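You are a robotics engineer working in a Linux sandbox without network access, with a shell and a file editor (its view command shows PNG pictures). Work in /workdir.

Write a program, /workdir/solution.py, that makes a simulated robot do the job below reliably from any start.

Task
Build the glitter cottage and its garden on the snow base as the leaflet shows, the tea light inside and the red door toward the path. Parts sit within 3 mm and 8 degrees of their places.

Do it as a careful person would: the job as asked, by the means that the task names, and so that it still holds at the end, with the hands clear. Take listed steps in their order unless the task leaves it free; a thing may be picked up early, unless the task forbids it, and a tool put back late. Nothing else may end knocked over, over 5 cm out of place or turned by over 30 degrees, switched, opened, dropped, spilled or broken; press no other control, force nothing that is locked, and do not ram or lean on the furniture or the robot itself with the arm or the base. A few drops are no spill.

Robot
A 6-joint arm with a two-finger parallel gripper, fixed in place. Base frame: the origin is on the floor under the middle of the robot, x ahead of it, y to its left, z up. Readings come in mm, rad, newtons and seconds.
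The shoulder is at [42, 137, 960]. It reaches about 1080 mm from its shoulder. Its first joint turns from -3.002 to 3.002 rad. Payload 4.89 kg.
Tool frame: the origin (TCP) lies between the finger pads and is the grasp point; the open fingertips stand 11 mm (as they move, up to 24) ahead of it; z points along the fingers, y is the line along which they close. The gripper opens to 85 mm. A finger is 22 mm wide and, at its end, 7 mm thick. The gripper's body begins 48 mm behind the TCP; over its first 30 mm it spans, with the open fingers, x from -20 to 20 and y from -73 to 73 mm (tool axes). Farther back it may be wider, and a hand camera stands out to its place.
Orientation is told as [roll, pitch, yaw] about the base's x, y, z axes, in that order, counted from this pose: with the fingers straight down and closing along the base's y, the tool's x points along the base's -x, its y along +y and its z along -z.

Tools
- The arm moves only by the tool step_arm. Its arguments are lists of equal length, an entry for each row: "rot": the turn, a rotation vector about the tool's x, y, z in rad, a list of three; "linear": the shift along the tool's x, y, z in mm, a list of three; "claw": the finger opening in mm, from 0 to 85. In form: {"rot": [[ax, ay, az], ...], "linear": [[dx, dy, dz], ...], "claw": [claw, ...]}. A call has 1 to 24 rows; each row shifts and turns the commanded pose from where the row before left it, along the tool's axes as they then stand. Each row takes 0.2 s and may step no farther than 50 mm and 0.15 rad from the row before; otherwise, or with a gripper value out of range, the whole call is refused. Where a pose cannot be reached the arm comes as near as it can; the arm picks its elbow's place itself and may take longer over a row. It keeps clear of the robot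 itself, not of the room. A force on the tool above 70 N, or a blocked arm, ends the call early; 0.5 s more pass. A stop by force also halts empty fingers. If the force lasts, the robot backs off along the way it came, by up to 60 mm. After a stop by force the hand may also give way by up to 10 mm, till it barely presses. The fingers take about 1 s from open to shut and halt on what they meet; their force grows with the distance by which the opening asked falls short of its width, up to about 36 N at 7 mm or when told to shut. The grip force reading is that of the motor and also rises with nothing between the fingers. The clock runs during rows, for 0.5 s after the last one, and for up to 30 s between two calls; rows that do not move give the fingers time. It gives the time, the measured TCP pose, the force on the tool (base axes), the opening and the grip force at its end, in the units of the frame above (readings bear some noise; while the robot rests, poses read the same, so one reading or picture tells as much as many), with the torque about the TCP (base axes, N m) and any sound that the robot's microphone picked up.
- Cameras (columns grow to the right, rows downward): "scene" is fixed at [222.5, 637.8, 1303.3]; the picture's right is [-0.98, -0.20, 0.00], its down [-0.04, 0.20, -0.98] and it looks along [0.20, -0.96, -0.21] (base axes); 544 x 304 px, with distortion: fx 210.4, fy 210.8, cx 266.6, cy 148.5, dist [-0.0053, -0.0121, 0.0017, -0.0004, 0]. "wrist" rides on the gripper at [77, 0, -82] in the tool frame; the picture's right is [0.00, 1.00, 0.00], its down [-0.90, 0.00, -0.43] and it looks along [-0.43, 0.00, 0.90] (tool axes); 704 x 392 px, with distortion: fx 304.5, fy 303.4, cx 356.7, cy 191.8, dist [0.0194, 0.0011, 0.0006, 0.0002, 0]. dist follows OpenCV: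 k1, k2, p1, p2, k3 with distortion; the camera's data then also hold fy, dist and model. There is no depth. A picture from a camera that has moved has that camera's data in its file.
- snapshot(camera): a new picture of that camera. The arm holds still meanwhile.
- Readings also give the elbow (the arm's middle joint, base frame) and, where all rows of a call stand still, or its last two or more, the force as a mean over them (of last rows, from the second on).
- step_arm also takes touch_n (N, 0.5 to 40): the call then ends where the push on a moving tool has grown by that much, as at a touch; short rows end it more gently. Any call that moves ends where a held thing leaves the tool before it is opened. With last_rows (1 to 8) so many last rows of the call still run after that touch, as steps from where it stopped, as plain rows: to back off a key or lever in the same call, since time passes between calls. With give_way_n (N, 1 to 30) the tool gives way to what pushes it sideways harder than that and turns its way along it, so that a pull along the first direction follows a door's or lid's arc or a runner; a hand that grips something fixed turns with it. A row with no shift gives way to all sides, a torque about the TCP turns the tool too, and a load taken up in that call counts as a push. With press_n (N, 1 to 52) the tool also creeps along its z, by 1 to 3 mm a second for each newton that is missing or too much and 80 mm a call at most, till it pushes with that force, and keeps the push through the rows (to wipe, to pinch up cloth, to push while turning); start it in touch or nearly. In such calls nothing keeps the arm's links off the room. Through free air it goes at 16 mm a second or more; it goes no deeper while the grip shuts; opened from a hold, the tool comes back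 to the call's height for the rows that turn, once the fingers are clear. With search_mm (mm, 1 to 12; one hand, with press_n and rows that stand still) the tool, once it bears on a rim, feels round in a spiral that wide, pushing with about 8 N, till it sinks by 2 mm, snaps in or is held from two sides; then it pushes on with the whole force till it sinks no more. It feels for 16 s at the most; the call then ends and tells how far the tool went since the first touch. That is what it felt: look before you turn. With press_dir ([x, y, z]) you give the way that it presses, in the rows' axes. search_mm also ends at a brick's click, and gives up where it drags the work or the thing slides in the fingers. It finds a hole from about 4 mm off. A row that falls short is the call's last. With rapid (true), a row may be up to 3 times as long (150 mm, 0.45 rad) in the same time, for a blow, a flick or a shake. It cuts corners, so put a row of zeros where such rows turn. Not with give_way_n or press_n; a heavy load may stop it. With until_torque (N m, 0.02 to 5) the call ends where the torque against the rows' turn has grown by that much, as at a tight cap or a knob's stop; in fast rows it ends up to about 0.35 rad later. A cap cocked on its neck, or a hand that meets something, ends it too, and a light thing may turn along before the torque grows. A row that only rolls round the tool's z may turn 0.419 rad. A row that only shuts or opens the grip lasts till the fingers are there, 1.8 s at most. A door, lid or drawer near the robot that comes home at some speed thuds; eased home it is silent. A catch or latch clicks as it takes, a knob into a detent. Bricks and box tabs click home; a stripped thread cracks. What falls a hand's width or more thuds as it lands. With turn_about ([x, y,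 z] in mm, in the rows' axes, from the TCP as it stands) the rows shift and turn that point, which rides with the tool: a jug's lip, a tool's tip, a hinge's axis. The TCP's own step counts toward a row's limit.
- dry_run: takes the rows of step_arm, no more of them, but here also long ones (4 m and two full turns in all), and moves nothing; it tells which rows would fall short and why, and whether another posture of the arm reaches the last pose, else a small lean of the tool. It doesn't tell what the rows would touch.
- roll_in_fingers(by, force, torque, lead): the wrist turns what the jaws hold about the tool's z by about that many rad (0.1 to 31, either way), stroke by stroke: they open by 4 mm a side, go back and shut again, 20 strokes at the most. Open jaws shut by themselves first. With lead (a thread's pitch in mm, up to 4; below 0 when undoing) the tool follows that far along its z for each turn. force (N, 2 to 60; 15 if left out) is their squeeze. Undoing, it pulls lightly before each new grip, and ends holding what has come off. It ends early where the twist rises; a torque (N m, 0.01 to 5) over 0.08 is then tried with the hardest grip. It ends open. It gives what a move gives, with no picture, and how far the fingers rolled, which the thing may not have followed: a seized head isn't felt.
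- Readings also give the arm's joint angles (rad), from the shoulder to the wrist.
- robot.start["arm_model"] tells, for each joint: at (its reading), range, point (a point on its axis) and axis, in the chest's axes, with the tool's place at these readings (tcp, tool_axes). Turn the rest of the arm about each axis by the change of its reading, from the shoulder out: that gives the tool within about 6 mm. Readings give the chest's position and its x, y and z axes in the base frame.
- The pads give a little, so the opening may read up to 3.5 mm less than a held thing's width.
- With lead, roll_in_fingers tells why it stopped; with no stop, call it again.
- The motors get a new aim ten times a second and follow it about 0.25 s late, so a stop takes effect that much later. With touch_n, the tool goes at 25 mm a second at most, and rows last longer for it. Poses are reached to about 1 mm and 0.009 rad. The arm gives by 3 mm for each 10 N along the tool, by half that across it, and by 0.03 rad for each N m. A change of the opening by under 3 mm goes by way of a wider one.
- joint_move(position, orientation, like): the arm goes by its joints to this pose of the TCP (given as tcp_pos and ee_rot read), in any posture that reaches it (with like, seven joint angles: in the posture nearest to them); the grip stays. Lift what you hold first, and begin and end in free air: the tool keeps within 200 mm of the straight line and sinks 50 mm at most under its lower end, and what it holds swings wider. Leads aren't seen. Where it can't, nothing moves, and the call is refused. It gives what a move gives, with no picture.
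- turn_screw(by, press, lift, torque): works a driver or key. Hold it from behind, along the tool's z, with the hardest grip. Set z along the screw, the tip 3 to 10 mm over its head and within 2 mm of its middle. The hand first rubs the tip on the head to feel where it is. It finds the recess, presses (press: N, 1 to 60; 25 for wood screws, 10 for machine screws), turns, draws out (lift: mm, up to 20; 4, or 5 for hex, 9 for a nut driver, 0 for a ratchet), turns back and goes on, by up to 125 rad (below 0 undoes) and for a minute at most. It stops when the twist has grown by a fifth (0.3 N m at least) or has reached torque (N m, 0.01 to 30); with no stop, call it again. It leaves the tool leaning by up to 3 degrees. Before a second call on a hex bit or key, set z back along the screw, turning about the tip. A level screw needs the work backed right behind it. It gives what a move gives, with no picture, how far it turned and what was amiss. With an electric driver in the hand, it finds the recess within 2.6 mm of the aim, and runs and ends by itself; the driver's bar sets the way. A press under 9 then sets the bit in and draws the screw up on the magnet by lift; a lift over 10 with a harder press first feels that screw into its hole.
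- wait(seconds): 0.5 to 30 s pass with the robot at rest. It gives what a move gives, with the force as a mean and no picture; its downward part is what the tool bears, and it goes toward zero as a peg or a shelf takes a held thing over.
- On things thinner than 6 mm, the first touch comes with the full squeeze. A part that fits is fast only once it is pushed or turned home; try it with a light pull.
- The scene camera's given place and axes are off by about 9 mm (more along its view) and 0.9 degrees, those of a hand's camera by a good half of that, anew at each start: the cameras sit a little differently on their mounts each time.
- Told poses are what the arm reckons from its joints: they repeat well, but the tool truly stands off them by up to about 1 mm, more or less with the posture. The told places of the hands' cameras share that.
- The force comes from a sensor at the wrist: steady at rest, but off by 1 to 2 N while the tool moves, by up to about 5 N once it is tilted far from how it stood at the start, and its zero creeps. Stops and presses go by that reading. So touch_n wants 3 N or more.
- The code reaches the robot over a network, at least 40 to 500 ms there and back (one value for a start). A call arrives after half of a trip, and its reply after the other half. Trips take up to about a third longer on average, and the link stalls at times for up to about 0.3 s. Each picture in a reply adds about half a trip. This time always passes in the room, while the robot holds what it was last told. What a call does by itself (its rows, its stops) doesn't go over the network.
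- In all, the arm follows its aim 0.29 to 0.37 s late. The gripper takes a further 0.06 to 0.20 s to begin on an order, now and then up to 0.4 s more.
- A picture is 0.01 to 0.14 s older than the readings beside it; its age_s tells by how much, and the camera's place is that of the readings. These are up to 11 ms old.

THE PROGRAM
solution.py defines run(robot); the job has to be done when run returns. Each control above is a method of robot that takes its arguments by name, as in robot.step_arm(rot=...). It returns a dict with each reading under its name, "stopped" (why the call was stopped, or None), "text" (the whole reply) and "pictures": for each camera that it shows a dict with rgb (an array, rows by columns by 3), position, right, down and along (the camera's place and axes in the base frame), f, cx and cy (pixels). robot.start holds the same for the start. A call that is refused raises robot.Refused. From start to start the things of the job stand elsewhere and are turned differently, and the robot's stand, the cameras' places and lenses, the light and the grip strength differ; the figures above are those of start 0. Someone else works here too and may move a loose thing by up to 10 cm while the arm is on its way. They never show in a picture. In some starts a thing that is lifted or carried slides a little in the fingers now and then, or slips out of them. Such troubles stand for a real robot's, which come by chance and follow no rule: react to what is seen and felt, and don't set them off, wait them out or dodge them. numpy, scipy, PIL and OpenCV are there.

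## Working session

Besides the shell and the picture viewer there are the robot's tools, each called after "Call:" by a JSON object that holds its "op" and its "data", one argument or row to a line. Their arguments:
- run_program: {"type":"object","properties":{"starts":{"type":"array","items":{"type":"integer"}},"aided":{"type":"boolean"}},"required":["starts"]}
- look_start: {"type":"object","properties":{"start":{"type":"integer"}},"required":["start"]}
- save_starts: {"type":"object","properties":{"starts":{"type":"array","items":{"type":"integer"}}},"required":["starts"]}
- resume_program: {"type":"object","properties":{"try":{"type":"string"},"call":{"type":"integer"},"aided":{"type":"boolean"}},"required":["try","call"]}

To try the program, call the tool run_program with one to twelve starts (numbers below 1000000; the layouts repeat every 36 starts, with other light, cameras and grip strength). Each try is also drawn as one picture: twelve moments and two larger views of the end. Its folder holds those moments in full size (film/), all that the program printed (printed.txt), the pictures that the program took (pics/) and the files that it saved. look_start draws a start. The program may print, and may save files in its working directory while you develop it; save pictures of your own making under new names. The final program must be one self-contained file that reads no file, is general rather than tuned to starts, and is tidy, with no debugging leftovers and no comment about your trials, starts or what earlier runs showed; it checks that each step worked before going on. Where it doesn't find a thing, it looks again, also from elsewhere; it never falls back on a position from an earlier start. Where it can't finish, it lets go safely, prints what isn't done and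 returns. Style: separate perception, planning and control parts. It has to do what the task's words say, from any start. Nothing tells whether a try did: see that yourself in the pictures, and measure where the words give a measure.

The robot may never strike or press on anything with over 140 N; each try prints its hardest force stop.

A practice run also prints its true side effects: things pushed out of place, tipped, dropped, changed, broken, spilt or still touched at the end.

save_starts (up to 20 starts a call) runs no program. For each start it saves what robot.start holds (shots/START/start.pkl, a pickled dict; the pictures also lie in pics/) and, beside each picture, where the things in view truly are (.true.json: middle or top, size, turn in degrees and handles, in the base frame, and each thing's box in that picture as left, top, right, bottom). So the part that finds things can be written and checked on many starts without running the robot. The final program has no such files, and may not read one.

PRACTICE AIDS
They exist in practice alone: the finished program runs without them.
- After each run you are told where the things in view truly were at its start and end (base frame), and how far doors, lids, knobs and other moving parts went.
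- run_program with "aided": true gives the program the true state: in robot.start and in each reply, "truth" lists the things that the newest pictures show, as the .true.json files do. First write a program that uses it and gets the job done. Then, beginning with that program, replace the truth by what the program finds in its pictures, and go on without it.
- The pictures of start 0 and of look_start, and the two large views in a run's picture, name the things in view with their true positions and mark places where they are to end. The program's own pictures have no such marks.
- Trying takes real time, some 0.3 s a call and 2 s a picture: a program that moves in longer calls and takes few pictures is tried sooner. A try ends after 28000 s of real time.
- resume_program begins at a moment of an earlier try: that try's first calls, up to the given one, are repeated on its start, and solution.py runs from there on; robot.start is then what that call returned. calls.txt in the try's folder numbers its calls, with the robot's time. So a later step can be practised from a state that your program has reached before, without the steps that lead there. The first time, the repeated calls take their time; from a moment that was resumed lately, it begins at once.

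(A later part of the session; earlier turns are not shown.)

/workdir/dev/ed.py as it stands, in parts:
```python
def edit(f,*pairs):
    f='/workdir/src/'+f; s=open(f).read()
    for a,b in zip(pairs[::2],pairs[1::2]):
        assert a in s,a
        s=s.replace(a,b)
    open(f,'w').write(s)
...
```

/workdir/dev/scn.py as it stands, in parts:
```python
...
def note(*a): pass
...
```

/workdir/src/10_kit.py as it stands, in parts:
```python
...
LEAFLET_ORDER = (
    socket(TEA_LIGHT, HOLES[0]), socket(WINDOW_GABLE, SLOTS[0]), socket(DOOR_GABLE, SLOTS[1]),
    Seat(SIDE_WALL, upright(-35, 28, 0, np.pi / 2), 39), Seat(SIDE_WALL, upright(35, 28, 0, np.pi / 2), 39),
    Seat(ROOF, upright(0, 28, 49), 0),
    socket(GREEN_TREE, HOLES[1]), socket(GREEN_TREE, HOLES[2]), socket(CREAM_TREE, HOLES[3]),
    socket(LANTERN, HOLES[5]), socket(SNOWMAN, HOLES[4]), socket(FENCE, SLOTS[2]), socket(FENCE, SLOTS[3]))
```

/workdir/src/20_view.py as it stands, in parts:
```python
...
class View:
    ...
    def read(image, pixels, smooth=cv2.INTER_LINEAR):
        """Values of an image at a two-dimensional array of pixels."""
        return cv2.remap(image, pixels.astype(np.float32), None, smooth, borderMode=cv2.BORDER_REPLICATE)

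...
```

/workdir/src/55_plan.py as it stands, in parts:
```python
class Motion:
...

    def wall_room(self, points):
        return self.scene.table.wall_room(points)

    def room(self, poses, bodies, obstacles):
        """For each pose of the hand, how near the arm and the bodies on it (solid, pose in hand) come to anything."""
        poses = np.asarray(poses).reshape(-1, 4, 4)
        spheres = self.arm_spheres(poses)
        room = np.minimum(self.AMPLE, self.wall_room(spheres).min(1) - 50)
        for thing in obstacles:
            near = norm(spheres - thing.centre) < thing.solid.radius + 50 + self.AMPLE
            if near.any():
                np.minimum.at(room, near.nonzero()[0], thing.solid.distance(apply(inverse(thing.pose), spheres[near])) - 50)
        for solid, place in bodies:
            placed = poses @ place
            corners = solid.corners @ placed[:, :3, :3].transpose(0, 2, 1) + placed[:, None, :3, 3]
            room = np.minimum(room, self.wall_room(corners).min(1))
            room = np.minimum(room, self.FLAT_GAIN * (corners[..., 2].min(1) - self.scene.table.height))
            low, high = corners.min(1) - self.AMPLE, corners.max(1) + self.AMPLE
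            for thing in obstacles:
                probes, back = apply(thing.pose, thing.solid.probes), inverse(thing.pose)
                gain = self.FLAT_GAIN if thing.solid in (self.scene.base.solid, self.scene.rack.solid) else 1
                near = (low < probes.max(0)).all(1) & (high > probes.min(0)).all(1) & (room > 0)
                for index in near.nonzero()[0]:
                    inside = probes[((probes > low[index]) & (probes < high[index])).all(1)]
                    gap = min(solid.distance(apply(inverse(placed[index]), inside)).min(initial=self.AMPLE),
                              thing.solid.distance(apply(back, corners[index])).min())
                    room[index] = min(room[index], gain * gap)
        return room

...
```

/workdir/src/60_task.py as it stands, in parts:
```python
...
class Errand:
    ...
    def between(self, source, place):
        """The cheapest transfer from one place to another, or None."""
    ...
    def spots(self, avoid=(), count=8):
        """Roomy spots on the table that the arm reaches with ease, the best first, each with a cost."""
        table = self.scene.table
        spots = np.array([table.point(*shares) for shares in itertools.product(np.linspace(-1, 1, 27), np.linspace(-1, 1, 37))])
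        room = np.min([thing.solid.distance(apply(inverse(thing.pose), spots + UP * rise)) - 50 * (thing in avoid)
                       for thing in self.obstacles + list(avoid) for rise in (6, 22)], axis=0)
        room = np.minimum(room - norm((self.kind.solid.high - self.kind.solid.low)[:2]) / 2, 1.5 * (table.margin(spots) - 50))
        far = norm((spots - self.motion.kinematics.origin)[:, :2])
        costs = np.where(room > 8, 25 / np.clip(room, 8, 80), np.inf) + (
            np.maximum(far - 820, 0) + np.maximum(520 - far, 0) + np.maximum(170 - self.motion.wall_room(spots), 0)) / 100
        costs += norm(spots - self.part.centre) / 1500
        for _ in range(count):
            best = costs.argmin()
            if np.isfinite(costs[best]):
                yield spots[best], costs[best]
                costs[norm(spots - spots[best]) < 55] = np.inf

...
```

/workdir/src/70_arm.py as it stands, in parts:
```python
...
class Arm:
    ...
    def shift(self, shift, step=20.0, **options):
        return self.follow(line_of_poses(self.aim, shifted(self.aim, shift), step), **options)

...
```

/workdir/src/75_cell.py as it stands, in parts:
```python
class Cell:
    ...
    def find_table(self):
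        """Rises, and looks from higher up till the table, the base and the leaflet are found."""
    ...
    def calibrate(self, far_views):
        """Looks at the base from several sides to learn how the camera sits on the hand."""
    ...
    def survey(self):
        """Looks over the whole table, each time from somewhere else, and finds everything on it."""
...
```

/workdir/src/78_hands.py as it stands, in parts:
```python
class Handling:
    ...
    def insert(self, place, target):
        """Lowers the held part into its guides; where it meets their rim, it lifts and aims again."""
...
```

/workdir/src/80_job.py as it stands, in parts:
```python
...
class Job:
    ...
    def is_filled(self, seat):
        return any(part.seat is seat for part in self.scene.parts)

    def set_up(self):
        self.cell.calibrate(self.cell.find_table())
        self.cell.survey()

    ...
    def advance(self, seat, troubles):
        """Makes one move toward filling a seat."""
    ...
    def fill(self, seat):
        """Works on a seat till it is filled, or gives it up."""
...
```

```bash
cd /workdir; cat src/70_arm.py src/75_cell.py src/78_hands.py src/80_job.py
```

```text
# =============================================================================
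# Control
# =============================================================================

class Arm:
    """Moves the arm through lists of poses, and takes pictures."""

    def __init__(self, robot):
        self.robot = robot
        self.reply = robot.start
        self.aim = self.pose
        self.claw = WIDE_OPEN
        picture = robot.start["pictures"]["wrist"]
        self.mount = inverse(self.pose) @ told_camera(picture)
        self.view = View(picture, self.pose, self.mount, self.opening)

    @property
    def pose(self):
        return told_pose(self.reply)

    @property
    def opening(self):
        return self.reply["opening"]

    @property
    def force(self):
        return np.array(self.reply.get("mean force", self.reply["contact_force"]))

    @property
    def holding(self):
        return self.reply["finger_force"] > 4 and self.opening > max(self.claw, 0.7) + 0.5

    @property
    def touched(self):
        """Whether the last move ended at a light touch."""
        return "touch" in (self.reply["stopped"] or "")

    def follow(self, poses, rest=1, **options):
        """Goes through the poses and rests. Tells why it was stopped, or None."""
        poses = list(poses) + [poses[-1] if len(poses) else self.aim] * rest
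        for first in range(0, len(poses), 24):
            batch = poses[first:first + 24]
            rows = np.array([as_six(inverse(a) @ b) for a, b in zip([self.aim] + batch, batch)])
            self.reply = self.robot.step_arm(rot=rows[:, 3:].tolist(), linear=rows[:, :3].tolist(),
                                             claw=[self.claw] * len(batch), **options)
            distance, angle = gap_between(batch[-1], self.pose)
            astray = distance > 10 or angle > 0.06
            self.aim = self.pose if self.reply["stopped"] or astray else batch[-1]
            if self.reply["stopped"] or astray:
                return self.reply["stopped"] or "the arm fell short"
        return None

    def shift(self, shift, step=20.0, **options):
        return self.follow(line_of_poses(self.aim, shifted(self.aim, shift), step), **options)

    def correct(self, goal, step=20.0, **options):
        """Goes straight to a goal, allowing for how far the arm now stands off its aim."""
        aim = frame(self.aim[:3, 3] + goal[:3, 3] - self.pose[:3, 3], goal[:3, :3] @ self.pose[:3, :3].T @ self.aim[:3, :3])
        return self.follow(line_of_poses(self.aim, aim, step), **options)

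    def settle(self, point, goal, tolerance):
        """Brings a point of the tool over a goal, more finely than the arm's smallest step.

        A correction of less than a millimetre is ignored by the arm, but after a small detour along
        one axis it lands anew on that axis. tolerance is a matrix that maps errors (x, y) to a size of 1.
        Gives the number of moves that it took.
        """
        bias = np.zeros((2, 2))
        for attempt in range(24):
            error = (apply(self.pose, point) - goal)[:2]
            if norm(tolerance @ error) < 1 + attempt / 20:
                break
            radial = unit(self.pose[:2, 3])
            axes = np.array([radial, [-radial[1], radial[0]]])
            parts = axes @ error
            axis = np.argmax(norm(axes @ tolerance.T) * abs(parts))
            bias[axis] += 1
            way = np.r_[axes[axis], 0]
            end = shifted(self.aim, -way * parts[axis] / (1 if abs(parts[axis]) > 0.8 else 1 + bias[axis, 0] / 2))
            detour = shifted(end, way * (3 + 0.37 * (attempt % 5)))
            if self.follow([detour, detour, end], rest=1):
                break
        note("   settled", attempt, error)  #DBG
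        return attempt

    def grip(self, claw):
        self.claw = float(np.clip(claw, 0, WIDE_OPEN))
        self.follow([], rest=3)

    def picture(self):
        picture = self.robot.snapshot(camera="wrist")["pictures"]["wrist"]
        self.view = View(picture, self.pose, self.mount, self.opening, self.view)
        return self.view


class Cell:
    """The arm, the scene and the grasp: moves and looks that keep the three in step."""

    def __init__(self, robot):
        self.start = robot.start
        self.arm = Arm(robot)
        self.scene = Scene()
        self.motion = Motion(Kinematics(robot.start), self.scene)
        self.grasp = None
        self.surveys = 0

    @property
    def held(self):
        return self.grasp.part if self.grasp else None

    @property
    def load(self):
        return (self.held, self.grasp.pose) if self.grasp else None

    def expect(self, stop=None):
        """Raises Trouble if a move was stopped or the held part has left the hand."""
        part = self.held
        if part and ("left the tool" in (stop or "") or not self.arm.holding):
            part.pose, self.grasp = None, None
            raise Trouble(f"the {part.name} slipped out of the fingers")
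        if part:
            part.pose = self.arm.pose @ self.grasp.pose
        if stop:
            raise Trouble(stop)

    def go(self, poses, **options):
        self.arm.aim = self.arm.pose
        self.expect(self.arm.follow(poses, **options))

    def travel(self, goal):
        self.go(self.motion.route(self.arm.pose, goal, max(self.arm.claw, self.arm.opening), self.load))

    def look(self):
        self.expect()
        return self.arm.picture()

    def find_table(self):
        """Rises, and looks from higher up till the table, the base and the leaflet are found."""
        arm, scene, kinematics = self.arm, self.scene, self.motion.kinematics
        ground = green_ground([arm.view, View(self.start["pictures"]["scene"])], USUAL_TABLE_HEIGHT)
        bearing = np.arctan2(*np.median(ground, axis=0)[::-1]) if len(ground) else 0.0
        wrist = np.r_[arm.pose[:2, 3], kinematics.origin[2] + 520]
        views = []
        for yaw in (bearing, bearing + 0.7, bearing - 0.7):
            rotation = hand_rotation(yaw, 0.25)
            self.go(kinematics.sweep(arm.pose, frame(wrist + kinematics.tool_length * rotation[:, 2], rotation)))
            views.append(self.look())
            if len(green_ground(views, USUAL_TABLE_HEIGHT)) > 6000:
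                break
        else:
            raise Trouble("the table is not in sight")
        for side in (0.15, -0.15, 0.4, -0.4):
            scene.table = table = Table.around(green_ground(views, USUAL_TABLE_HEIGHT), USUAL_TABLE_HEIGHT)
            pose = self.motion.overlook(table.point(-1.15, side, 560), table.point(0.15, side), arm.mount)
            self.go(kinematics.sweep(arm.pose, pose))
            views.append(self.look())
            for rise in (0, -30, 30, -60, 60) if side != 0.15 else ():
                height = USUAL_TABLE_HEIGHT + rise
                scene.table = Table.around(green_ground(views, height), height)
                search = Search(views[-2:], scene.table)
                if scene.find_base(search, 12):
                    search.explain([scene.base])
                    if scene.find_leaflet(search):
                        return views
        raise Trouble("the snow base and the leaflet are not in sight")

    def calibrate(self, far_views):
        """Looks at the base from several sides to learn how the camera sits on the hand."""
        scene = self.scene
        poses = self.motion.viewpoints(scene.base.pose[:3, 3], (210, 270), (0.15, 0.5, 0.8), self.arm.mount, headroom=125)
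        if len(poses) < 5:
            raise Trouble("no room to look at the snow base")
        distances = norm((poses @ self.arm.mount)[:, :3, 3] - scene.base.pose[:3, 3])
        chosen, novelty = [], np.full(len(poses), 1.0)
        for _ in range(5):
            chosen.append(poses[np.argmax(novelty / distances ** 2)])
            novelty = np.minimum(novelty if len(chosen) > 1 else np.inf, norm(norm(poses[:, :3, :3] - chosen[-1][:3, :3])))
        views = []
        for index in np.argsort(self.motion.kinematics.solve(chosen)[0][:, 5]):
            self.travel(chosen[index])
            views.append(self.look())
        support = calibrate(scene.base, views, [scene.base_in(view) for view in views])
        note("calibrated", support, self.arm.mount[:3, 3], scene.base.pose[:3, 3])  #DBG
        height = scene.base.pose[2, 3] - BASE_HEIGHT
        scene.table = Table.around(green_ground(far_views, height), height)
        if support < 0.8:
            raise Trouble("the pictures of the snow base do not agree")

    def survey(self):
        """Looks over the whole table, each time from somewhere else, and finds everything on it."""
        table, views = self.scene.table, []
        drift = (0.0, 0.3, -0.25)[self.surveys % 3]
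        self.surveys += 1
        for eye, target in (((-1.1, 0.55, 420), (-0.1, 0.5)), ((-0.6, 0.05, 440), (0.05, 0.0)),
                            ((-1.0, -0.35, 400), (-0.1, -0.5)), ((-0.4, -0.45, 380), (0.25, -0.6))):
            eye = table.point(eye[0] + drift, eye[1] * (1 - abs(drift)), eye[2] + 100 * abs(drift))
            self.travel(self.motion.overlook(eye, table.point(*target), self.arm.mount))
            views.append(self.look())
            if self.grasp:
                views[-1].load = [apply(self.grasp.pose, piece.corners) for piece in self.held.solid.pieces]
        if not self.scene.find_all(views, self.held):
            raise Trouble("the base, the rack or the leaflet is not in sight")

    def find_nose(self, snowman):
        """Looks at the snowman from one side after another till its nose shows."""
        views = []
        poses = self.motion.viewpoints(snowman.centre, (150, 200), (0.6, 0.85), self.arm.mount, headroom=80)
        sights = unit((poses @ self.arm.mount)[:, :2, 2])
        novelty = np.ones(len(poses))
        for _ in range(min(4, len(poses))):
            best = np.argmax(novelty - 0.2 * abs(poses[:, 2, 1]) - norm(poses[:, :3, 3] - snowman.centre) / 400)
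            novelty = np.minimum(novelty, norm(sights - sights[best]) / 2)
            self.travel(poses[best])
            views.append(self.look())
            if not self.scene.refit(snowman, views):
                raise Trouble("the snowman is not where it was")
            snowman.nose_seen = self.scene.find_nose(snowman, views) > 0.8
            if snowman.nose_seen:
                return


class Handling:
    """Picks parts up, puts them down, and slides the base and the rack; each checked by sight and by feel."""

    # Where to aim, beside the place that the pictures give, when a part has met the rim of its seat.
    SLOT_AIMS = ((0, 0), (0, 0), (0, 0.4), (0, -0.4), (0.6, 0), (-0.6, 0), (0, 0.8), (0, -0.8))
    HOLE_AIMS = ((0, 0), (0, 0)) + tuple(0.6 * heading(angle)[:2] for angle in turns(6)[[0, 3, 1, 4, 2, 5]])

    def __init__(self, cell):
        self.cell, self.arm, self.scene = cell, cell.arm, cell.scene
        self.doubted = False

    def confirm(self, thing, views, reach=6.0):
        if not self.scene.refit(thing, views, reach):
            raise Trouble(f"the {thing.name} is not where it was")

    def confirm_surroundings(self, view):
        """Something unexpected in view is worth a new survey, but not twice in a row."""
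        self.doubted = not self.doubted and self.scene.changed(view)
        if self.doubted:
            raise Trouble("something on the table has moved")

    def confirm_held(self, view, clean):
        cell = self.cell
        if cell.grasp.measure(view, self.scene.things(cell.held), clean) < 0.25:
            raise Trouble(f"the {cell.held.name} does not sit in the hand as it should")
        cell.expect()

    def reach_down(self, hand, grip, rise):
        """From above a pose of the hand, lines the open fingers up and goes down to it by feel."""
        arm, way = self.arm, way_up(hand)
        middle, closing = apply(inverse(grip.pose), grip.middle), unit(hand[:2, 1])
        self.cell.expect(arm.correct(shifted(hand, way * rise)))
        rise = (arm.pose - hand)[2, 3] / way[2]
        arm.settle(middle, apply(hand, middle) + way * rise,
                   np.array([np.array([-closing[1], closing[0]]) / (0.7 if grip.edgewise else 1.2), closing / 0.4]))
        fingers = [(fingers_shape(round(arm.claw)), np.eye(4))]
        gap = self.cell.motion.room(hand, fingers, [self.scene.base, self.scene.rack])[0] / Motion.FLAT_GAIN
        if gap > 4 or not 0 < grip.width or self.cell.motion.wall_room(hand[:3, 3]) < 45:
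            return self.cell.expect(arm.shift(-way * rise, 8, touch_n=6))
        self.cell.expect(arm.shift(-way * (rise - 3), 8, touch_n=6))
        touched = arm.shift(-way * (3 + gap + 2), 0.6, touch_n=3)
        note("  floor", gap, (arm.pose - hand)[2, 3], touched, arm.force)  #DBG
        self.cell.expect(arm.shift(way * (gap if touched else gap + 2), 3, rest=2))

    def withdraw(self, rise):
        """Goes up and clear, as far as the arm gets."""
        self.arm.aim = self.arm.pose
        self.arm.shift(way_up(self.arm.pose) * rise, 8)

    def pick(self, part, grip):
        cell, arm, holder = self.cell, self.arm, part.holder
        rise = overhead(part.solid, part.rest, grip)
        arm.claw = grip.ajar
        cell.travel(shifted(part.rest @ grip.pose, rise * way_up(part.rest @ grip.pose)))
        views = [cell.look()]
        for thing in filter(None, (holder, part)):
            self.confirm(thing, views)
        self.confirm_surroundings(views[0])
        if part.groove is not None:
            arm.claw = max(grip.ajar, 2 * abs(apply(inverse(part.rest), part.corners)[:, 1]).max() + 8)
        part.failed_grips.append(grip)
        try:
            self.reach_down(part.rest @ grip.pose, grip, rise)
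            views.append(cell.look())
            self.confirm(part, views, 2)
            arm.grip(grip.squeeze)
            note("  gripped", arm.opening, arm.reply["finger_force"], arm.force, off(part.rest @ grip.pose, arm.pose))  #DBG
            if not arm.holding or abs(arm.opening - grip.width) > 4:
                raise Trouble(f"the fingers did not close on the {part.name}")
        except Trouble:
            arm.grip(max(grip.ajar, arm.opening))
            self.withdraw(rise)
            raise
        cell.grasp, part.holder, part.seat = Grasp(part, grip, arm.pose), None, None
        self.confirm_held(cell.look(), clean=True)
        cell.expect(arm.shift(UP * 22, 5))
        view = cell.look()
        if holder and not self.scene.refit(holder, [view], 3):
            arm.shift(UP * -22, 4, touch_n=8)
            self.let_go(grip.ajar, rise)
            raise Trouble(f"the {part.name} sticks in the {holder.name}")
        self.confirm_held(view, clean=True)
        part.failed_grips.pop()

    def let_go(self, opening, rise):
        self.cell.grasp = None
        self.arm.grip(opening)
        self.withdraw(rise)

    def put(self, place, goal):
        """Takes the held part to a goal, which is given in the frame of the place's holder if it has one."""
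        cell, arm, grasp, part, holder = self.cell, self.arm, self.cell.grasp, self.cell.held, place.holder

        def target():
            return holder.pose @ goal if holder else goal

        cell.travel(raised(target(), place.depth + 30) @ inverse(grasp.pose))
        view = cell.look()
        if holder:
            self.confirm(holder, [view])
        self.confirm_held(view, clean=True)
        self.confirm_surroundings(view)
        opening = max(grasp.grip.ajar - 4, min(grasp.grip.width + 8, WIDE_OPEN))
        if not cell.motion.passable([target() @ inverse(grasp.pose)], cell.motion.bodies(opening), self.scene.things(part), 0):
            raise Trouble(f"the {part.name} has slid too far in the fingers")
        try:
            if holder:
                self.insert(place, target)
            else:
                cell.expect(arm.correct(raised(target(), 5) @ inverse(grasp.pose), 10))
                self.press_down(9, 3)
        except Trouble:
            self.withdraw(place.depth + 30)
            raise
        part.pose, part.holder, part.seat = (place.after.pose if place.after else target()), holder, place.seat
        self.let_go(opening, max(place.depth + 30, overhead(part.solid, target(), grasp.grip)))
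        view = cell.look()
        if holder:
            self.confirm(holder, [view], 3)
        self.confirm(part, [view], 4 if holder else 8)

    def press_down(self, distance, force):
        """Lowers the held part till it bears on something, by this distance at most."""
        stop = self.arm.shift(UP * -distance, 1.2, touch_n=force, rest=3)
        self.cell.expect(None if self.arm.touched else stop)

    def line_up(self, place, target, aim):
        """Brings the held part just over its guides, by the pictures of both."""
        cell, arm, grasp, kind = self.cell, self.arm, self.cell.grasp, self.cell.held.kind
        for reach in (2, 1):
            view = cell.look()
            self.confirm(place.holder, [view], reach)
            self.confirm_held(view, clean=False)
            axes = place.holder.pose[:2, :2].T if not place.seat else (place.holder.pose @ place.seat.pose)[:2, :2].T
            hand = raised(target(), place.depth + 3) @ inverse(grasp.pose)
            distance, angle = gap_between(hand, arm.pose)
            if angle > 0.012 or distance > 2.5:
                cell.expect(arm.correct(hand, 10))
            foot = apply(inverse(target()), np.r_[apply(target(), kind.solid.centre * [1, 0, 1])[:2],
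                                                  apply(target(), kind.solid.corners)[:, 2].min()])
            tolerance = (0.3, 0.1) if kind.flat else (0.5, 0.5) if kind is ROOF else (0.18, 0.18)
            if not arm.settle(apply(grasp.pose, foot), apply(target(), foot) + np.r_[aim @ axes, 0],
                              axes / np.array(tolerance)[:, None] / (1 if place.seat else 2)):
                break
        cell.expect()

    def insert(self, place, target):
        """Lowers the held part into its guides; where it meets their rim, it lifts and aims again."""
        cell, arm = self.cell, self.arm

        def height():
            return (arm.pose @ cell.grasp.pose - target())[2, 3]

        cell.expect(arm.correct(raised(target(), place.depth + 3) @ inverse(cell.grasp.pose), 10))
        for aim in np.array(self.SLOT_AIMS if cell.held.kind.flat else self.HOLE_AIMS):
            self.line_up(place, target, aim)
            cell.expect(arm.follow([], rest=2))
            free = arm.force
            if place.depth:
                cell.expect(arm.shift(UP * (place.depth - 2.5 - height()), 1, rest=3))
            note("  entry", aim, height(), arm.force - free)  #DBG
            if (arm.force - free)[2] < 2.5:
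                self.press_down(height() + (2 if place.seat else 0), 6)
                note("  down", height(), arm.force - free)  #DBG
                if height() < 2.2:
                    return
            note("  JAM")  #DBG
            cell.expect(arm.shift(UP * (place.depth + 3.5 - height()), 2))
        raise Trouble(f"the {cell.held.name} does not go into its place")

    def transfer(self, transfer):
        place = transfer.place
        goal = inverse(place.holder.pose) @ transfer.goal if place.holder else transfer.goal
        if not self.cell.grasp:
            self.pick(transfer.part, transfer.grip)
        self.put(place, goal)

    def slide(self, slide):
        cell, arm, thing, grip = self.cell, self.arm, slide.thing, slide.grip
        arm.claw = grip.ajar
        cell.travel(raised(thing.pose @ grip.pose, 50))
        view = cell.look()
        self.confirm(thing, [view])
        self.confirm_surroundings(view)
        try:
            self.reach_down(thing.pose @ grip.pose, grip, 50)
            arm.grip(grip.squeeze)
            note("  slide grip", arm.opening, arm.reply["finger_force"], arm.force)  #DBG
            hold = inverse(thing.pose) @ arm.aim
            cell.expect(arm.follow([pose @ hold for pose in line_of_poses(thing.pose, slide.goal, 4, 0.025)], touch_n=15))
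            note("  slid", arm.opening, arm.reply["finger_force"], arm.force)  #DBG
            self.scene.move(thing, slide.goal)
        finally:
            self.let_go(grip.ajar, 50)
        self.confirm(thing, [cell.look()], 8)


# =============================================================================
# The job
# =============================================================================

class Job:
    """Fills the seats in the leaflet's order; after any trouble it looks at everything again and plans anew."""

    MOST_TROUBLES = 6       # over one seat
    MOST_MOVES = 14

    def __init__(self, robot):
        self.cell = Cell(robot)
        self.scene = self.cell.scene
        self.planner = Planner(self.cell.motion)
        self.handling = Handling(self.cell)
        self.rack_home = None
        self.given_up = {}

    def is_filled(self, seat):
        return any(part.seat is seat for part in self.scene.parts)

    def set_up(self):
        self.cell.calibrate(self.cell.find_table())
        self.cell.survey()

    def slide(self, slide):
        """Slides the base or the rack, or else first takes away one of the parts in its way."""
        if not slide.blockers:
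            note("  plan slide", slide.thing.name, off(slide.thing.pose, slide.goal))  #DBG
            return self.handling.slide(slide)
        transfer = self.planner.errand(slide.blockers[0]).aside([slide.thing.at(slide.goal)])
        if not transfer:
            raise Trouble(f"the {slide.blockers[0].name} is in the way of the {slide.thing.name}")
        self.transfer(transfer)

    def transfer(self, transfer):
        note("  plan", transfer.part.name, transfer.cost, np.degrees(np.arccos(-transfer.grip.pose[2, 2])), transfer.grip.width,  #DBG
             "seat" if transfer.place.seat else transfer.goal[:3, 3])  #DBG
        self.handling.transfer(transfer)

    def rack_return(self):
        """The slide that puts the rack back, if it was moved and is no longer needed nearer."""
        rack, home = self.scene.rack, self.rack_home
        if home is None or not self.planner.plates_in_reach(home, 8):
            return None
        distance, angle = gap_between(rack.pose, home)
        return self.planner.slide_to(rack, home) if distance > 8 or angle > 0.06 else None

    def advance(self, seat, troubles):
        """Makes one move toward filling a seat."""
        cell, planner = self.cell, self.planner
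        if cell.grasp:
            errand, grip = planner.errand(cell.held), cell.grasp.actual
            fitting = cell.held.kind is seat.kind and grip.precise and not cell.held.faceless and troubles < 2
            transfer = fitting and errand.held(grip, seat) or errand.held(grip)
            if not transfer:
                raise Trouble(f"there is no place to put the {cell.held.name} down")
            return self.transfer(transfer)
        slide = self.rack_return() if self.scene.riders(self.scene.base) else planner.base_slide()
        if slide:
            return self.slide(slide)
        parts = [part for part in self.scene.parts if part.kind is seat.kind and not part.seat and part.pose is not None]
        if not parts:
            raise Trouble(f"the {seat.kind.name} is not in sight")
        for part in parts:
            if part.faceless and part.standing:
                cell.find_nose(part)
        transfer = planner.direct(parts, seat)
        slide = not transfer and seat.kind.flat and planner.rack_slide()
        if slide:
            self.rack_home = self.scene.rack.pose if self.rack_home is None else self.rack_home
            return self.slide(slide)
        transfer = transfer or planner.staged(parts, seat) or planner.unblocking(parts, seat)
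        if not transfer:
            raise Trouble(f"the arm finds no way to bring the {seat.kind.name} to its place")
        self.transfer(transfer)

    def fill(self, seat):
        """Works on a seat till it is filled, or gives it up."""
        note("==", seat.kind.name, self.cell.arm.reply["clock"])  #DBG
        troubles, stale = [], False
        for _ in range(self.MOST_MOVES):
            try:
                if stale:
                    self.cell.survey()
                    stale = False
                if self.is_filled(seat):
                    return
                self.advance(seat, len(troubles))
            except Trouble as trouble:
                note("TROUBLE", trouble)  #DBG
                troubles, stale = troubles + [str(trouble)], True
                if len(troubles) == self.MOST_TROUBLES:
                    break
        self.given_up[seat] = troubles[-1] if troubles else "too many moves"

    def run(self):
        self.set_up()
        for seat in LEAFLET_ORDER:
            self.fill(seat)
        self.cell.survey()
        for seat, reason in self.given_up.items():
            print(f"Not done: the {seat.kind.name} is not in its place ({reason}).")


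def run(robot):
    Job(robot).run()
```

```bash
cd /workdir; cat dev/wrap.py dev/ed.py dev/common.py dev/replay.py dev/brief.py dev/snap.py dev/calls.py dev/events.py dev/sim.py dev/scn.py
```

```text
import pickle as _pk, time as _time, traceback as _tb
np.set_printoptions(precision=2, suppress=True, linewidth=200)
_LOG = []; _NOTES = []
def note(*a):
    _NOTES.append(f"[{len(_LOG)}] " + " ".join("%.2f" % x if isinstance(x, (float, np.floating)) else str(x) for x in a))
    if _ECHO: print(_NOTES[-1])
_ECHO = False
def off(a, b):
    s = as_six(inverse(a) @ b)
    return "(%.2f %.2f %.2f | %.0f %.0f %.0f)" % (*s[:3], *(1000 * s[3:]))
def _strip(r):
    r = dict(r); r["pictures"] = {k: {a: b for a, b in p.items() if a != "rgb"} for k, p in (r.get("pictures") or {}).items()}
    return r
class _Rec:
    def __init__(s, r): s._r = r; s.start = r.start; s.Refused = r.Refused
    def __getattr__(s, n):
        def f(**k):
            r = getattr(s._r, n)(**k); _LOG.append((n, k, _strip(r)))
            if r.get("stopped") or r.get("sound"): note("   !!", r.get("stopped"), r.get("sound"))
            return r
        return f
_run = run
def run(robot):
    try: _run(_Rec(robot))
    except BaseException:
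        note(_tb.format_exc()); print(_tb.format_exc()[-90:])
    finally:
        _pk.dump((_strip(robot.start), _LOG), open("log.pkl", "wb")); open("notes.txt", "w").write("\n".join(_NOTES) + "\n")
        print("cpu", round(_time.process_time()))
def edit(f,*pairs):
    f='/workdir/src/'+f; s=open(f).read()
    for a,b in zip(pairs[::2],pairs[1::2]):
        assert a in s,a
        s=s.replace(a,b)
    open(f,'w').write(s)
def between(f,a,b,new):
    f='/workdir/src/'+f; s=open(f).read(); i=s.index(a); j=s.index(b,i) if b else len(s)
    open(f,'w').write(s[:i]+new+s[j:])
import pickle,sys,glob,json,time,os
def load(*names):
    g=sys._getframe(1).f_globals
    for f in sorted(glob.glob('/workdir/src/*.py')):
        if not names or any(os.path.basename(f).startswith(n) for n in names): exec(compile(open(f).read(),f,'exec'),g)
import numpy as np,cv2
np.set_printoptions(precision=2,suppress=True,linewidth=170)
def sheet(ims,n=3):
    ims=list(ims)
    while len(ims)%n: ims=ims+[ims[0]*0]
    return np.vstack([np.hstack(ims[i:i+n]) for i in range(0,len(ims),n)])
def things(s):
    T={}
    for cam in ['scene','wrist']:
        for t in json.load(open(f'/workdir/shots/{s}/pics/000_{cam}.true.json'))['things']:
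            T[(t['name'],tuple(t['centre']))]=t
    return list(T.values())
def truth_things(g,T):
    """list of (name, solid, pose) from truth"""
    out=[]
    for t in T:
        n=t['name']; x,y,z=t['centre']; yaw=np.radians(t['yaw']); f=t['foot_top_z'][0]
        S=g.setdefault('_S',{}) 
        if not S: S.update({'snow base':g['base_shape'](),'door gable':g['gable_shape'](g['block']((-11,11),(-3.5,-1.4),(10,50),'red',False)),'window gable':g['gable_shape'](g['window'](11,40)),'side wall':g['wall_shape'](),'picket fence':g['fence_shape'](),'snowy roof':g['roof_shape'](),'battery tea light':g['light_shape'](),'green brush tree':g['tree_shape']('fir'),'cream brush tree':g['tree_shape']('straw'),'toy snowman':g['snowman_shape'](),'toy lantern post':g['lantern_shape'](),'slotted drying rack':g['rack_shape']()})
        if n in S: out.append((n,S[n],g['upright'](x,y,764 if n=='snow base' else f,yaw)))
    return out
def render(g,v,TT,step=2):
    ys,xs=np.mgrid[0:v.size[1]:step,0:v.size[0]:step]; r=v.rays(np.c_[xs.ravel(),ys.ravel()].astype(float))
    d=np.full(len(r),np.inf); lab=np.full(len(r),'',dtype='U24')
    for n,s,p in TT:
        ip=g['inverse'](p); dd,k=s.cast(g['apply'](ip,v.eye),r@p[:3,:3]); m=dd<d; d[m]=dd[m]; lab[m]=np.char.add(s.colours[k[m]],'/'+n.split()[-1])
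    return lab.reshape(xs.shape),d.reshape(xs.shape)
def tthings(g,T):
    out=[g['Thing'](n,s,p) for n,s,p in truth_things(g,T)]
    for t in T:
        if 'leaflet' in t['name']:
            y=np.radians(t['yaw']+90); out.append(g['Thing']('leaflet',g['leaflet_shape'](),g['upright'](*(np.array(t['centre'])-96.5*g['heading'](y))[:2],750,y)))
    return out
def overlay(g,v,items,k=2,crop=None,reach=1.0,size=None):
    """items: list of (thing, others)"""
    im=np.clip((v.light*v.gain*.17)**(1/2.2)*255,0,255).astype('u1')[:,:,::-1]; im=cv2.resize(im,None,fx=k,fy=k,interpolation=cv2.INTER_CUBIC)
    for t,o in items:
        e=g['trace'](v,t,[x for x in o if x is not t],reach); m=e.misfit(t.pose); p=v.project(g['apply'](t.pose,e.points))
        for q,f,r in zip(p,e.found,m):
            c=(0,0,255) if not f else (0,255,0) if abs(r)<.5 else (0,255,255)
            cv2.circle(im,tuple(np.round(((q+.5)*k-.5)*4).astype(int)),max(2,k),c,-1,cv2.LINE_AA,2)
    if crop is not None:
        c=((v.project(crop)+.5)*k).astype(int); w,h=size or (352,352); im=cv2.copyMakeBorder(im,h,h,w,w,0); c=np.clip(c,-w//2+1,v.size*k+w//2-1); im=im[c[1]+h//2:c[1]+h//2+h,c[0]+w//2:c[0]+w//2+w]
    return im
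"""python dev/replay.py RUN [stop]  -- replays a logged run with the present src. As a module: play(run, stop) -> globals with CELL"""
import sys,pickle,glob,os,numpy as np,cv2
sys.path.insert(0,'/workdir/dev')
class End(BaseException): pass
class Replay:
    class Refused(Exception): pass
    def __init__(s,run,stop=None,log=None):
        s.dir=sorted(glob.glob('/workdir/runs/'+run+'*'),key=len)[0]; s.start,s.log=pickle.load(open(s.dir+'/log.pkl','rb')); s.i=0; s.stop=stop or len(s.log)
        s.files=sorted(glob.glob(s.dir+'/pics/*_wrist.png'))[1:]; s.snap=[i for i,c in enumerate(s.log) if c[0]=='snapshot']
        for c,p in s.start['pictures'].items(): p['rgb']=cv2.imread(f'{s.dir}/pics/000_{c}.png')[:,:,::-1]
    def picture(s,i):
        p=dict(s.log[i][2]['pictures']['wrist']); p['rgb']=cv2.imread(s.files[s.snap.index(i)])[:,:,::-1]; return p
    def __getattr__(s,n):
        def f(**k):
            if s.i>=s.stop: raise End
            m,kk,r=s.log[s.i]
            if m!=n: print('diverged at',s.i,m,n); raise End
            r=dict(r)
            if n=='snapshot': r['pictures']={'wrist':s.picture(s.i)}
            s.i+=1; return r
        return f
def play(run,stop=None,echo=True,hook=None,loose=False):
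    g={'__name__':'sol'}; sys.modules['sol']=type(sys)('sol'); g=sys.modules['sol'].__dict__
    for f in sorted(glob.glob('/workdir/src/*.py'))+['/workdir/dev/wrap.py']: exec(compile(open(f).read(),f,'exec'),g)
    g['_ECHO']=echo; R=Replay(run,stop); init=g['Cell'].__init__
    def new(s,r): g['CELL']=s; init(s,r)
    g['Cell'].__init__=new; g['R']=R; g['VIEWS']={}
    pic=g['Arm'].picture
    def newpic(s):
        v=pic(s); g['VIEWS'][R.i]=v; return v
    g['Arm'].picture=newpic
    if loose:
        def follow(s,poses,rest=1,**k):
            while R.i<len(R.log) and R.log[R.i][0]!='snapshot': s.reply=R.log[R.i][2]; R.i+=1
            s.aim=s.pose
        g['Arm'].follow=follow; g['Arm'].settle=lambda s,*a,**k: follow(s,[])
    if hook: hook(g)
    try: g['_run'](g['_Rec'](R))
    except End: pass
    return g
if __name__=='__main__': play(sys.argv[1],int(sys.argv[2]) if len(sys.argv)>2 else None)
import sys,re,glob
for d in sorted(glob.glob('/workdir/runs/'+sys.argv[1]+'*'),key=lambda d:int(d.split('start')[-1])):
    print('#####',d.split('/')[-1]); line=''
    for l in open(d+'/notes.txt'):
        m=re.match(r'\[(\d+)\]\s+(.*)',l)
        if not m: continue
        i,t=m.groups(); w=t.split()
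        if w[0]=='==': print(line); line=f'[{i}] '+' '.join(w[1:-1])+':'
        elif w[0]=='calibrated': line+=' cal '+w[1]
        elif w[0]=='plan': line+=f' c{w[1]} p{w[2][:-3]}'
        elif w[0]=='gripped': line+=f' g{w[1]}'
        elif w[0]=='no': line+=' NOWAY'+w[-1]
        elif w[0]=='gone': line+=' <'+t+'>'
        elif w[0]=='jam': line+=f' JAM@{i}'+t[3:]
        elif w[0]=='down': line+=' d'+w[1]
        elif w[0]=='seated': line+=' s'+t[6:].split(')')[0]+')'+w[-2]
        elif w[0]=='!!' and 'as much as' not in t: line+=f' !!@{i} '+t[3:60]+'..'+t[-25:]
        elif w[0]=='Traceback': line+=' TRACE@'+i
        elif w[0]=='held' and float(w[-2])<0.55: line+=f' held?@{i} '+w[-2]
        elif w[0]=='refit' and float(w[-2])<0.55: line+=f' refit?@{i} '+w[-2]
    print(line)
"""cache the state before the first survey's find_all for runs: python dev/snap.py 014"""
import sys; sys.path.insert(0,'/workdir/dev')
from replay import *
def before_survey(run):
    def hook(g):
        def stop(s,views,*a,**k): g['SV']=views; raise End
        g['_find_all']=g['Scene'].find_all; g['Scene'].find_all=stop
    g=play(run,echo=False,hook=hook,loose=True); g['Scene'].find_all=g['_find_all']; return g
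import sys,pickle,glob,numpy as np
np.set_printoptions(precision=1,suppress=True,linewidth=200)
d=sorted(glob.glob('/workdir/runs/'+sys.argv[1]+'*'),key=len)[0]; st,log=pickle.load(open(d+'/log.pkl','rb'))
for i in range(int(sys.argv[2])-1,min(len(log),int(sys.argv[3]))):
    n,k,r=log[i]
    if n=='snapshot': print(i+1,'pic'); continue
    print(i+1,len(k.get('claw',[])),'t',r['clock'],np.array(r['tcp_pos']),np.degrees(r['ee_rot']),'F',np.array(r.get('mean force',r['contact_force'])),'op',r['opening'],r['finger_force'],(r['stopped'] or '')[:50], [l for l in r['text'].split('\n') if 'sound' in l.lower() or 'heard' in l.lower()])
import sys,pickle,glob,numpy as np
from scipy.spatial.transform import Rotation as Ro
np.set_printoptions(precision=1,suppress=True,linewidth=200)
for d in sorted(glob.glob('/workdir/runs/'+sys.argv[1]+'*'),key=lambda d:int(d.split('start')[-1])):
    st,log=pickle.load(open(d+'/log.pkl','rb')); last={}; inh=None; out=[]
    for i,(n,k,r) in enumerate(log):
        if 'tcp_pos' in r: p=np.array(r['tcp_pos']); R=Ro.from_euler('xyz',r['ee_rot']).as_matrix(); held=r['finger_force']>12 and r['opening']>1
        if not held: inh=None
        if n!='snapshot': continue
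        T=r.get('truth') or []; T=T['things'] if isinstance(T,dict) else T
        near=min(T,key=lambda t:np.linalg.norm(t['centre']-p)) if T else None
        for t in T:
            c=np.array(t['centre']); seen=last.setdefault(t['name'],[])
            if held and t is near:
                l=R.T@(c-p)
                if inh is not None and np.linalg.norm(l-inh)>1.7: out.append(f"slide@{i+1} {t['name']} {l-inh}")
                inh=l; seen.append(c)
            elif seen and min(np.linalg.norm(c-s) for s in seen)>16 and len(seen)>3: out.append(f"moved@{i+1} {t['name']} {min(np.linalg.norm(c-s) for s in seen):.0f}"); seen.append(c)
            else: seen.append(c)
    print(d.split('/')[-1],out)
"""plans the whole job on the stored scenes, without the robot"""
from scn import *
def pitch(g): return int(round(np.degrees(np.arctan2(-g.pose[2,0],-g.pose[2,2]))))
def job(s,routes=True):
    sc,P=setup(s); M=P.motion; out=[]; t0=time.time(); hand=[M.overlook(sc.table.point(-.4,-.45,380),sc.table.point(.25,-.6),SC[s]['mount'])]
    def go(goal,op,held=None):
        if routes:
            try: M.route(hand[0],goal,op,held)
            except Trouble: out.append('NOROUTE')
        hand[0]=goal
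    def slide(sl):
        for b in sl.blockers:
            t=P.errand(b).aside([sl.thing.at(sl.goal)]); out.append(f'<clear {b.name} {bool(t)}>')
            if t: do(t)
        d=as_six(inverse(sl.thing.pose)@sl.goal); out.append(f"[{sl.thing.name} {norm(d[:3]):.0f}mm {np.degrees(d[5]):.0f}d]")
        go(raised(sl.thing.pose@sl.grip.pose,50),sl.grip.ajar); sc.move(sl.thing,sl.goal); hand[0]=raised(sl.goal@sl.grip.pose,50)
    def do(t):
        p=t.part; go(raised(p.rest@t.grip.pose,overhead(p.solid,p.rest,t.grip)),t.grip.ajar); hand[0]=raised(p.rest@t.grip.pose,22)
        go(raised(t.goal@t.grip.pose,t.place.depth+30),t.grip.width,(p,inverse(t.grip.pose)))
        p.pose=t.place.after.pose if t.place.after else t.goal; p.holder=t.place.holder; p.seat=t.place.seat
    sl=P.base_slide(); home=sc.rack.pose
    if sl: slide(sl)
    elif not P.seats_in_reach(sc.base.pose,10): out.append('BASEFAR')
    for seat in LEAFLET_ORDER:
        nm=''.join(w[0] for w in seat.kind.name.split()).upper() if ' ' in seat.kind.name else seat.kind.name[:2]
        for _ in range(5):
            parts=[p for p in sc.parts if p.kind is seat.kind and not p.seat]
            t=P.direct(parts,seat)
            if t: out.append(f"{nm}{pitch(t.grip) or ''}"+(f"({t.cost:.1f})" if t.cost>3 else '')); do(t); break
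            sl=seat.kind.flat and P.rack_slide()
            if sl: slide(sl); continue
            t=P.staged(parts,seat)
            if t: out.append(f"<stage{pitch(t.grip)}{'T' if t.place.after else ''} {t.cost:.1f}>"); do(t); continue
            t=P.unblocking(parts,seat)
            if t: out.append(f"<ASIDE {t.part.name}>"); do(t); continue
            out.append('FAIL-'+nm); break
        else: out.append('LOOP-'+nm)
        if gap_between(home,sc.rack.pose)[0]+100*gap_between(home,sc.rack.pose)[1]>5 and P.plates_in_reach(home,8):
            sl=P.slide_to(sc.rack,home)
            if sl: slide(sl); out[-1]='[back]'
    if gap_between(home,sc.rack.pose)[0]>5: out.append('RACKLEFT')
    print(s,f'{time.time()-t0:.0f}s',' '.join(out),flush=True); return sc
if __name__=='__main__':
    for s in sys.argv[1:]: job(int(s))
from common import *
load("0","1","2","3","4","5","6")
def note(*a): pass
SC=pickle.load(open('/workdir/dev/scenes.pkl','rb'))
def setup(s):
    d=SC[s]; sc=Scene(); sc.table=Table(*d['table'])
    for t,p in zip([sc.base,sc.rack,sc.leaflet]+sc.parts,d['poses']): t.pose=p.copy()
    for p in sc.parts:
        if p.kind.flat: p.holder=sc.rack
    sc.table.learn_walls(sc.rack,sc.things(sc.leaflet))
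    return sc,Planner(Motion(Kinematics(d["start"]),sc))
COL={'white':(250,250,250),'wood':(80,140,190),'paper':(200,225,235),'blue':(190,130,60),'pink':(170,130,230),'red':(30,30,170),'fir':(40,90,20),'straw':(150,200,220),'black':(0,0,0),'socket':(120,150,170),'hand':(90,90,90)}
def top(sc,label='',k=.55,extra=()):
    im=np.full((int(680*k),int(880*k),3),60,'u1'); T=inverse(sc.table.pose)
    def px(P): q=apply(T,P); return np.round(np.c_[440-q[:,1],290-q[:,0]]*k).astype('i4')
    cv2.fillConvexPoly(im,px(np.array([sc.table.point(a,b) for a,b in((-1,-1),(-1,1),(1,1),(1,-1))])),(110,130,80))
    P=[(apply(t.pose,p.corners),p.colour) for t in list(sc.things())+list(extra) for p in t.solid.pieces if p.colour!='shade']
    for c,col in sorted(P,key=lambda a:a[0][:,2].max()):
        h=cv2.convexHull(px(c)); cv2.fillConvexPoly(im,h,COL.get(col,(215,215,215))); cv2.polylines(im,[h],True,tuple(int(.7*x) for x in COL.get(col,(215,215,215))))
    a=np.linspace(-2,2,200)
    for r in (922,1033): cv2.polylines(im,[px(np.c_[60+r*np.cos(a),r*np.sin(a),0*a])],False,(0,0,255))
    cv2.putText(im,str(label),(5,20),0,.6,(255,255,255),2); return im
if __name__=='__main__':
    cv2.imwrite('/workdir/view/a.png',sheet([top(setup(int(s))[0],s) for s in sys.argv[1:]],4))
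```

```bash
cd /workdir/dev; cat > /tmp/e1.py <<'EOF'
import sys; sys.path.insert(0,'/workdir/dev')
from ed import *
edit('70_arm.py','return "touch" in (self.reply["stopped"] or "")','return "as much as was asked" in (self.reply["stopped"] or "")')
edit('55_plan.py','''    def wall_room(self, points):
        return self.scene.table.wall_room(points)

''','','self.wall_room(','self.scene.table.wall_room(')
edit('60_task.py','self.motion.wall_room(','table.wall_room(')
edit('78_hands.py','self.cell.motion.wall_room(','self.scene.table.wall_room(',
'''        touched = arm.shift(-way * (3 + gap + 2), 0.6, touch_n=3)
''','''        arm.shift(-way * (3 + gap + 2), 0.6, touch_n=3)
        touched = arm.touched
''')
between('80_job.py','    def fill(self, seat):','def run(robot)','''    def persist(self, step):
        """Repeats a step till it tells that it is done, with a new survey after each trouble. Gives what is amiss."""
        troubles = []
        for _ in range(self.MOST_MOVES):
            try:
                if self.stale:
                    self.cell.survey()
                    self.stale = False
                if step(len(troubles)):
                    return None
            except Trouble as trouble:
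                note("TROUBLE", trouble)  #DBG
                troubles.append(str(trouble))
                self.stale = True
                if len(troubles) == self.MOST_TROUBLES:
                    break
        return troubles[-1] if troubles else "too many moves"

    def run(self):
        self.cell.calibrate(self.cell.find_table())
        amiss = {}
        for seat in LEAFLET_ORDER:
            note("==", seat.kind.name, self.cell.arm.reply["clock"])  #DBG
            amiss[seat] = self.persist(lambda troubles: self.is_filled(seat) or self.advance(seat, troubles))
        note("== end", self.cell.arm.reply["clock"])  #DBG
        self.cell.survey()
        for seat, reason in amiss.items():
            if reason:
                print(f"Not done: the {seat.kind.name} is not in its place ({reason}).")


''')
edit('80_job.py','''        self.given_up = {}
''','''        self.stale = True
''','''    def set_up(self):
        self.cell.calibrate(self.cell.find_table())
        self.cell.survey()

''','')
EOF
python /tmp/e1.py; cat > /workdir/dev/brief.py <<'EOF'
import sys,re,glob
for d in sorted(glob.glob('/workdir/runs/'+sys.argv[1]+'*'),key=lambda d:int(d.split('start')[-1])):
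    print('#####',d.split('/')[-1]); line=''
    try: L=open(d+'/notes.txt').read().split('\n')
    except Exception as e: print(e); continue
    for l in L:
        m=re.match(r'\[(\d+)\]\s+(.*)',l)
        if not m: continue
        i,t=m.groups(); w=t.split()
        if w[0]=='==': line+=f' |{i} '+(''.join(x[0] for x in w[1:-1]).upper() if len(w)>3 else w[1][:2])+(' t'+w[-1] if w[1]=='end' else '')
        elif w[0]=='calibrated': line+=' cal '+w[1]
        elif w[0]=='plan' and w[1]=='slide': line+=' <slide '+' '.join(w[2:])+'>'
        elif w[0]=='plan':
            k=[j for j,x in enumerate(w) if re.match(r'[\d.]+$|inf',x)][0]
            line+=('' if w[-1]=='seat' else f' <stage {w[k-1]}>')+(f' p{float(w[k+1]):.0f}' if float(w[k+1])>1 else '')
        elif w[0]=='floor': line+=' fl'+w[1]+'/'+w[2]
        elif w[0]=='JAM': line+=f' JAM@{i}'
        elif w[0]=='SLID': line+=f' SLID@{i}'
        elif w[0]=='TROUBLE': line+=f' TROUBLE@{i}({" ".join(w[1:])[:70]})'
        elif w[0]=='odd' and float(w[1])>40: line+=f' odd@{i}:{float(w[1]):.0f}'
        elif w[0]=='!!' and 'as much as' not in t: line+=f' !!@{i} '+t[3:60]+'..'+t[-25:]
        elif w[0]=='Traceback': line+=' TRACE@'+i
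        elif w[0]=='DROP': line+=' DROP@'+i
        elif w[0]=='refit' and float(w[-2])<0.5: line+=f' refit?@{i}:'+w[-2]
    print(line)
EOF
cd /workdir; sh dev/build.sh; cd dev; python sim.py 3 6 2>&1 | tail -5
```

```text
2375 solution.py
3 6s TL WG DG SW SW ro GT10 GT10 CT10 la10 <stage0 1.2> <stage0 1.0> <stage0 1.0> <stage0 1.0> <stage0 1.0> LOOP-sn fe(3.6) fe10
6 15s <clear green tree True> [snow base 44mm -14d] TL [rack 45mm -16d] WG30 DG10 [back] SW SW10(3.3) ro GT30 GT30(3.1) CT30(3.5) la20 <stage0 1.6> <stage0 1.4> <stage0 1.4> <stage0 1.4> <stage0 1.4> LOOP-sn fe(4.2) fe10
```

```bash
cd /workdir/dev; sed -i 's/        if p.kind.flat: p.holder=sc.rack/        p.nose_seen=True\n        if p.kind.flat: p.holder=sc.rack/' scn.py; python sim.py 3
```

```text
3 5s TL WG DG SW SW ro GT10 GT10 CT10 la10 sn20 fe(3.6) fe
```

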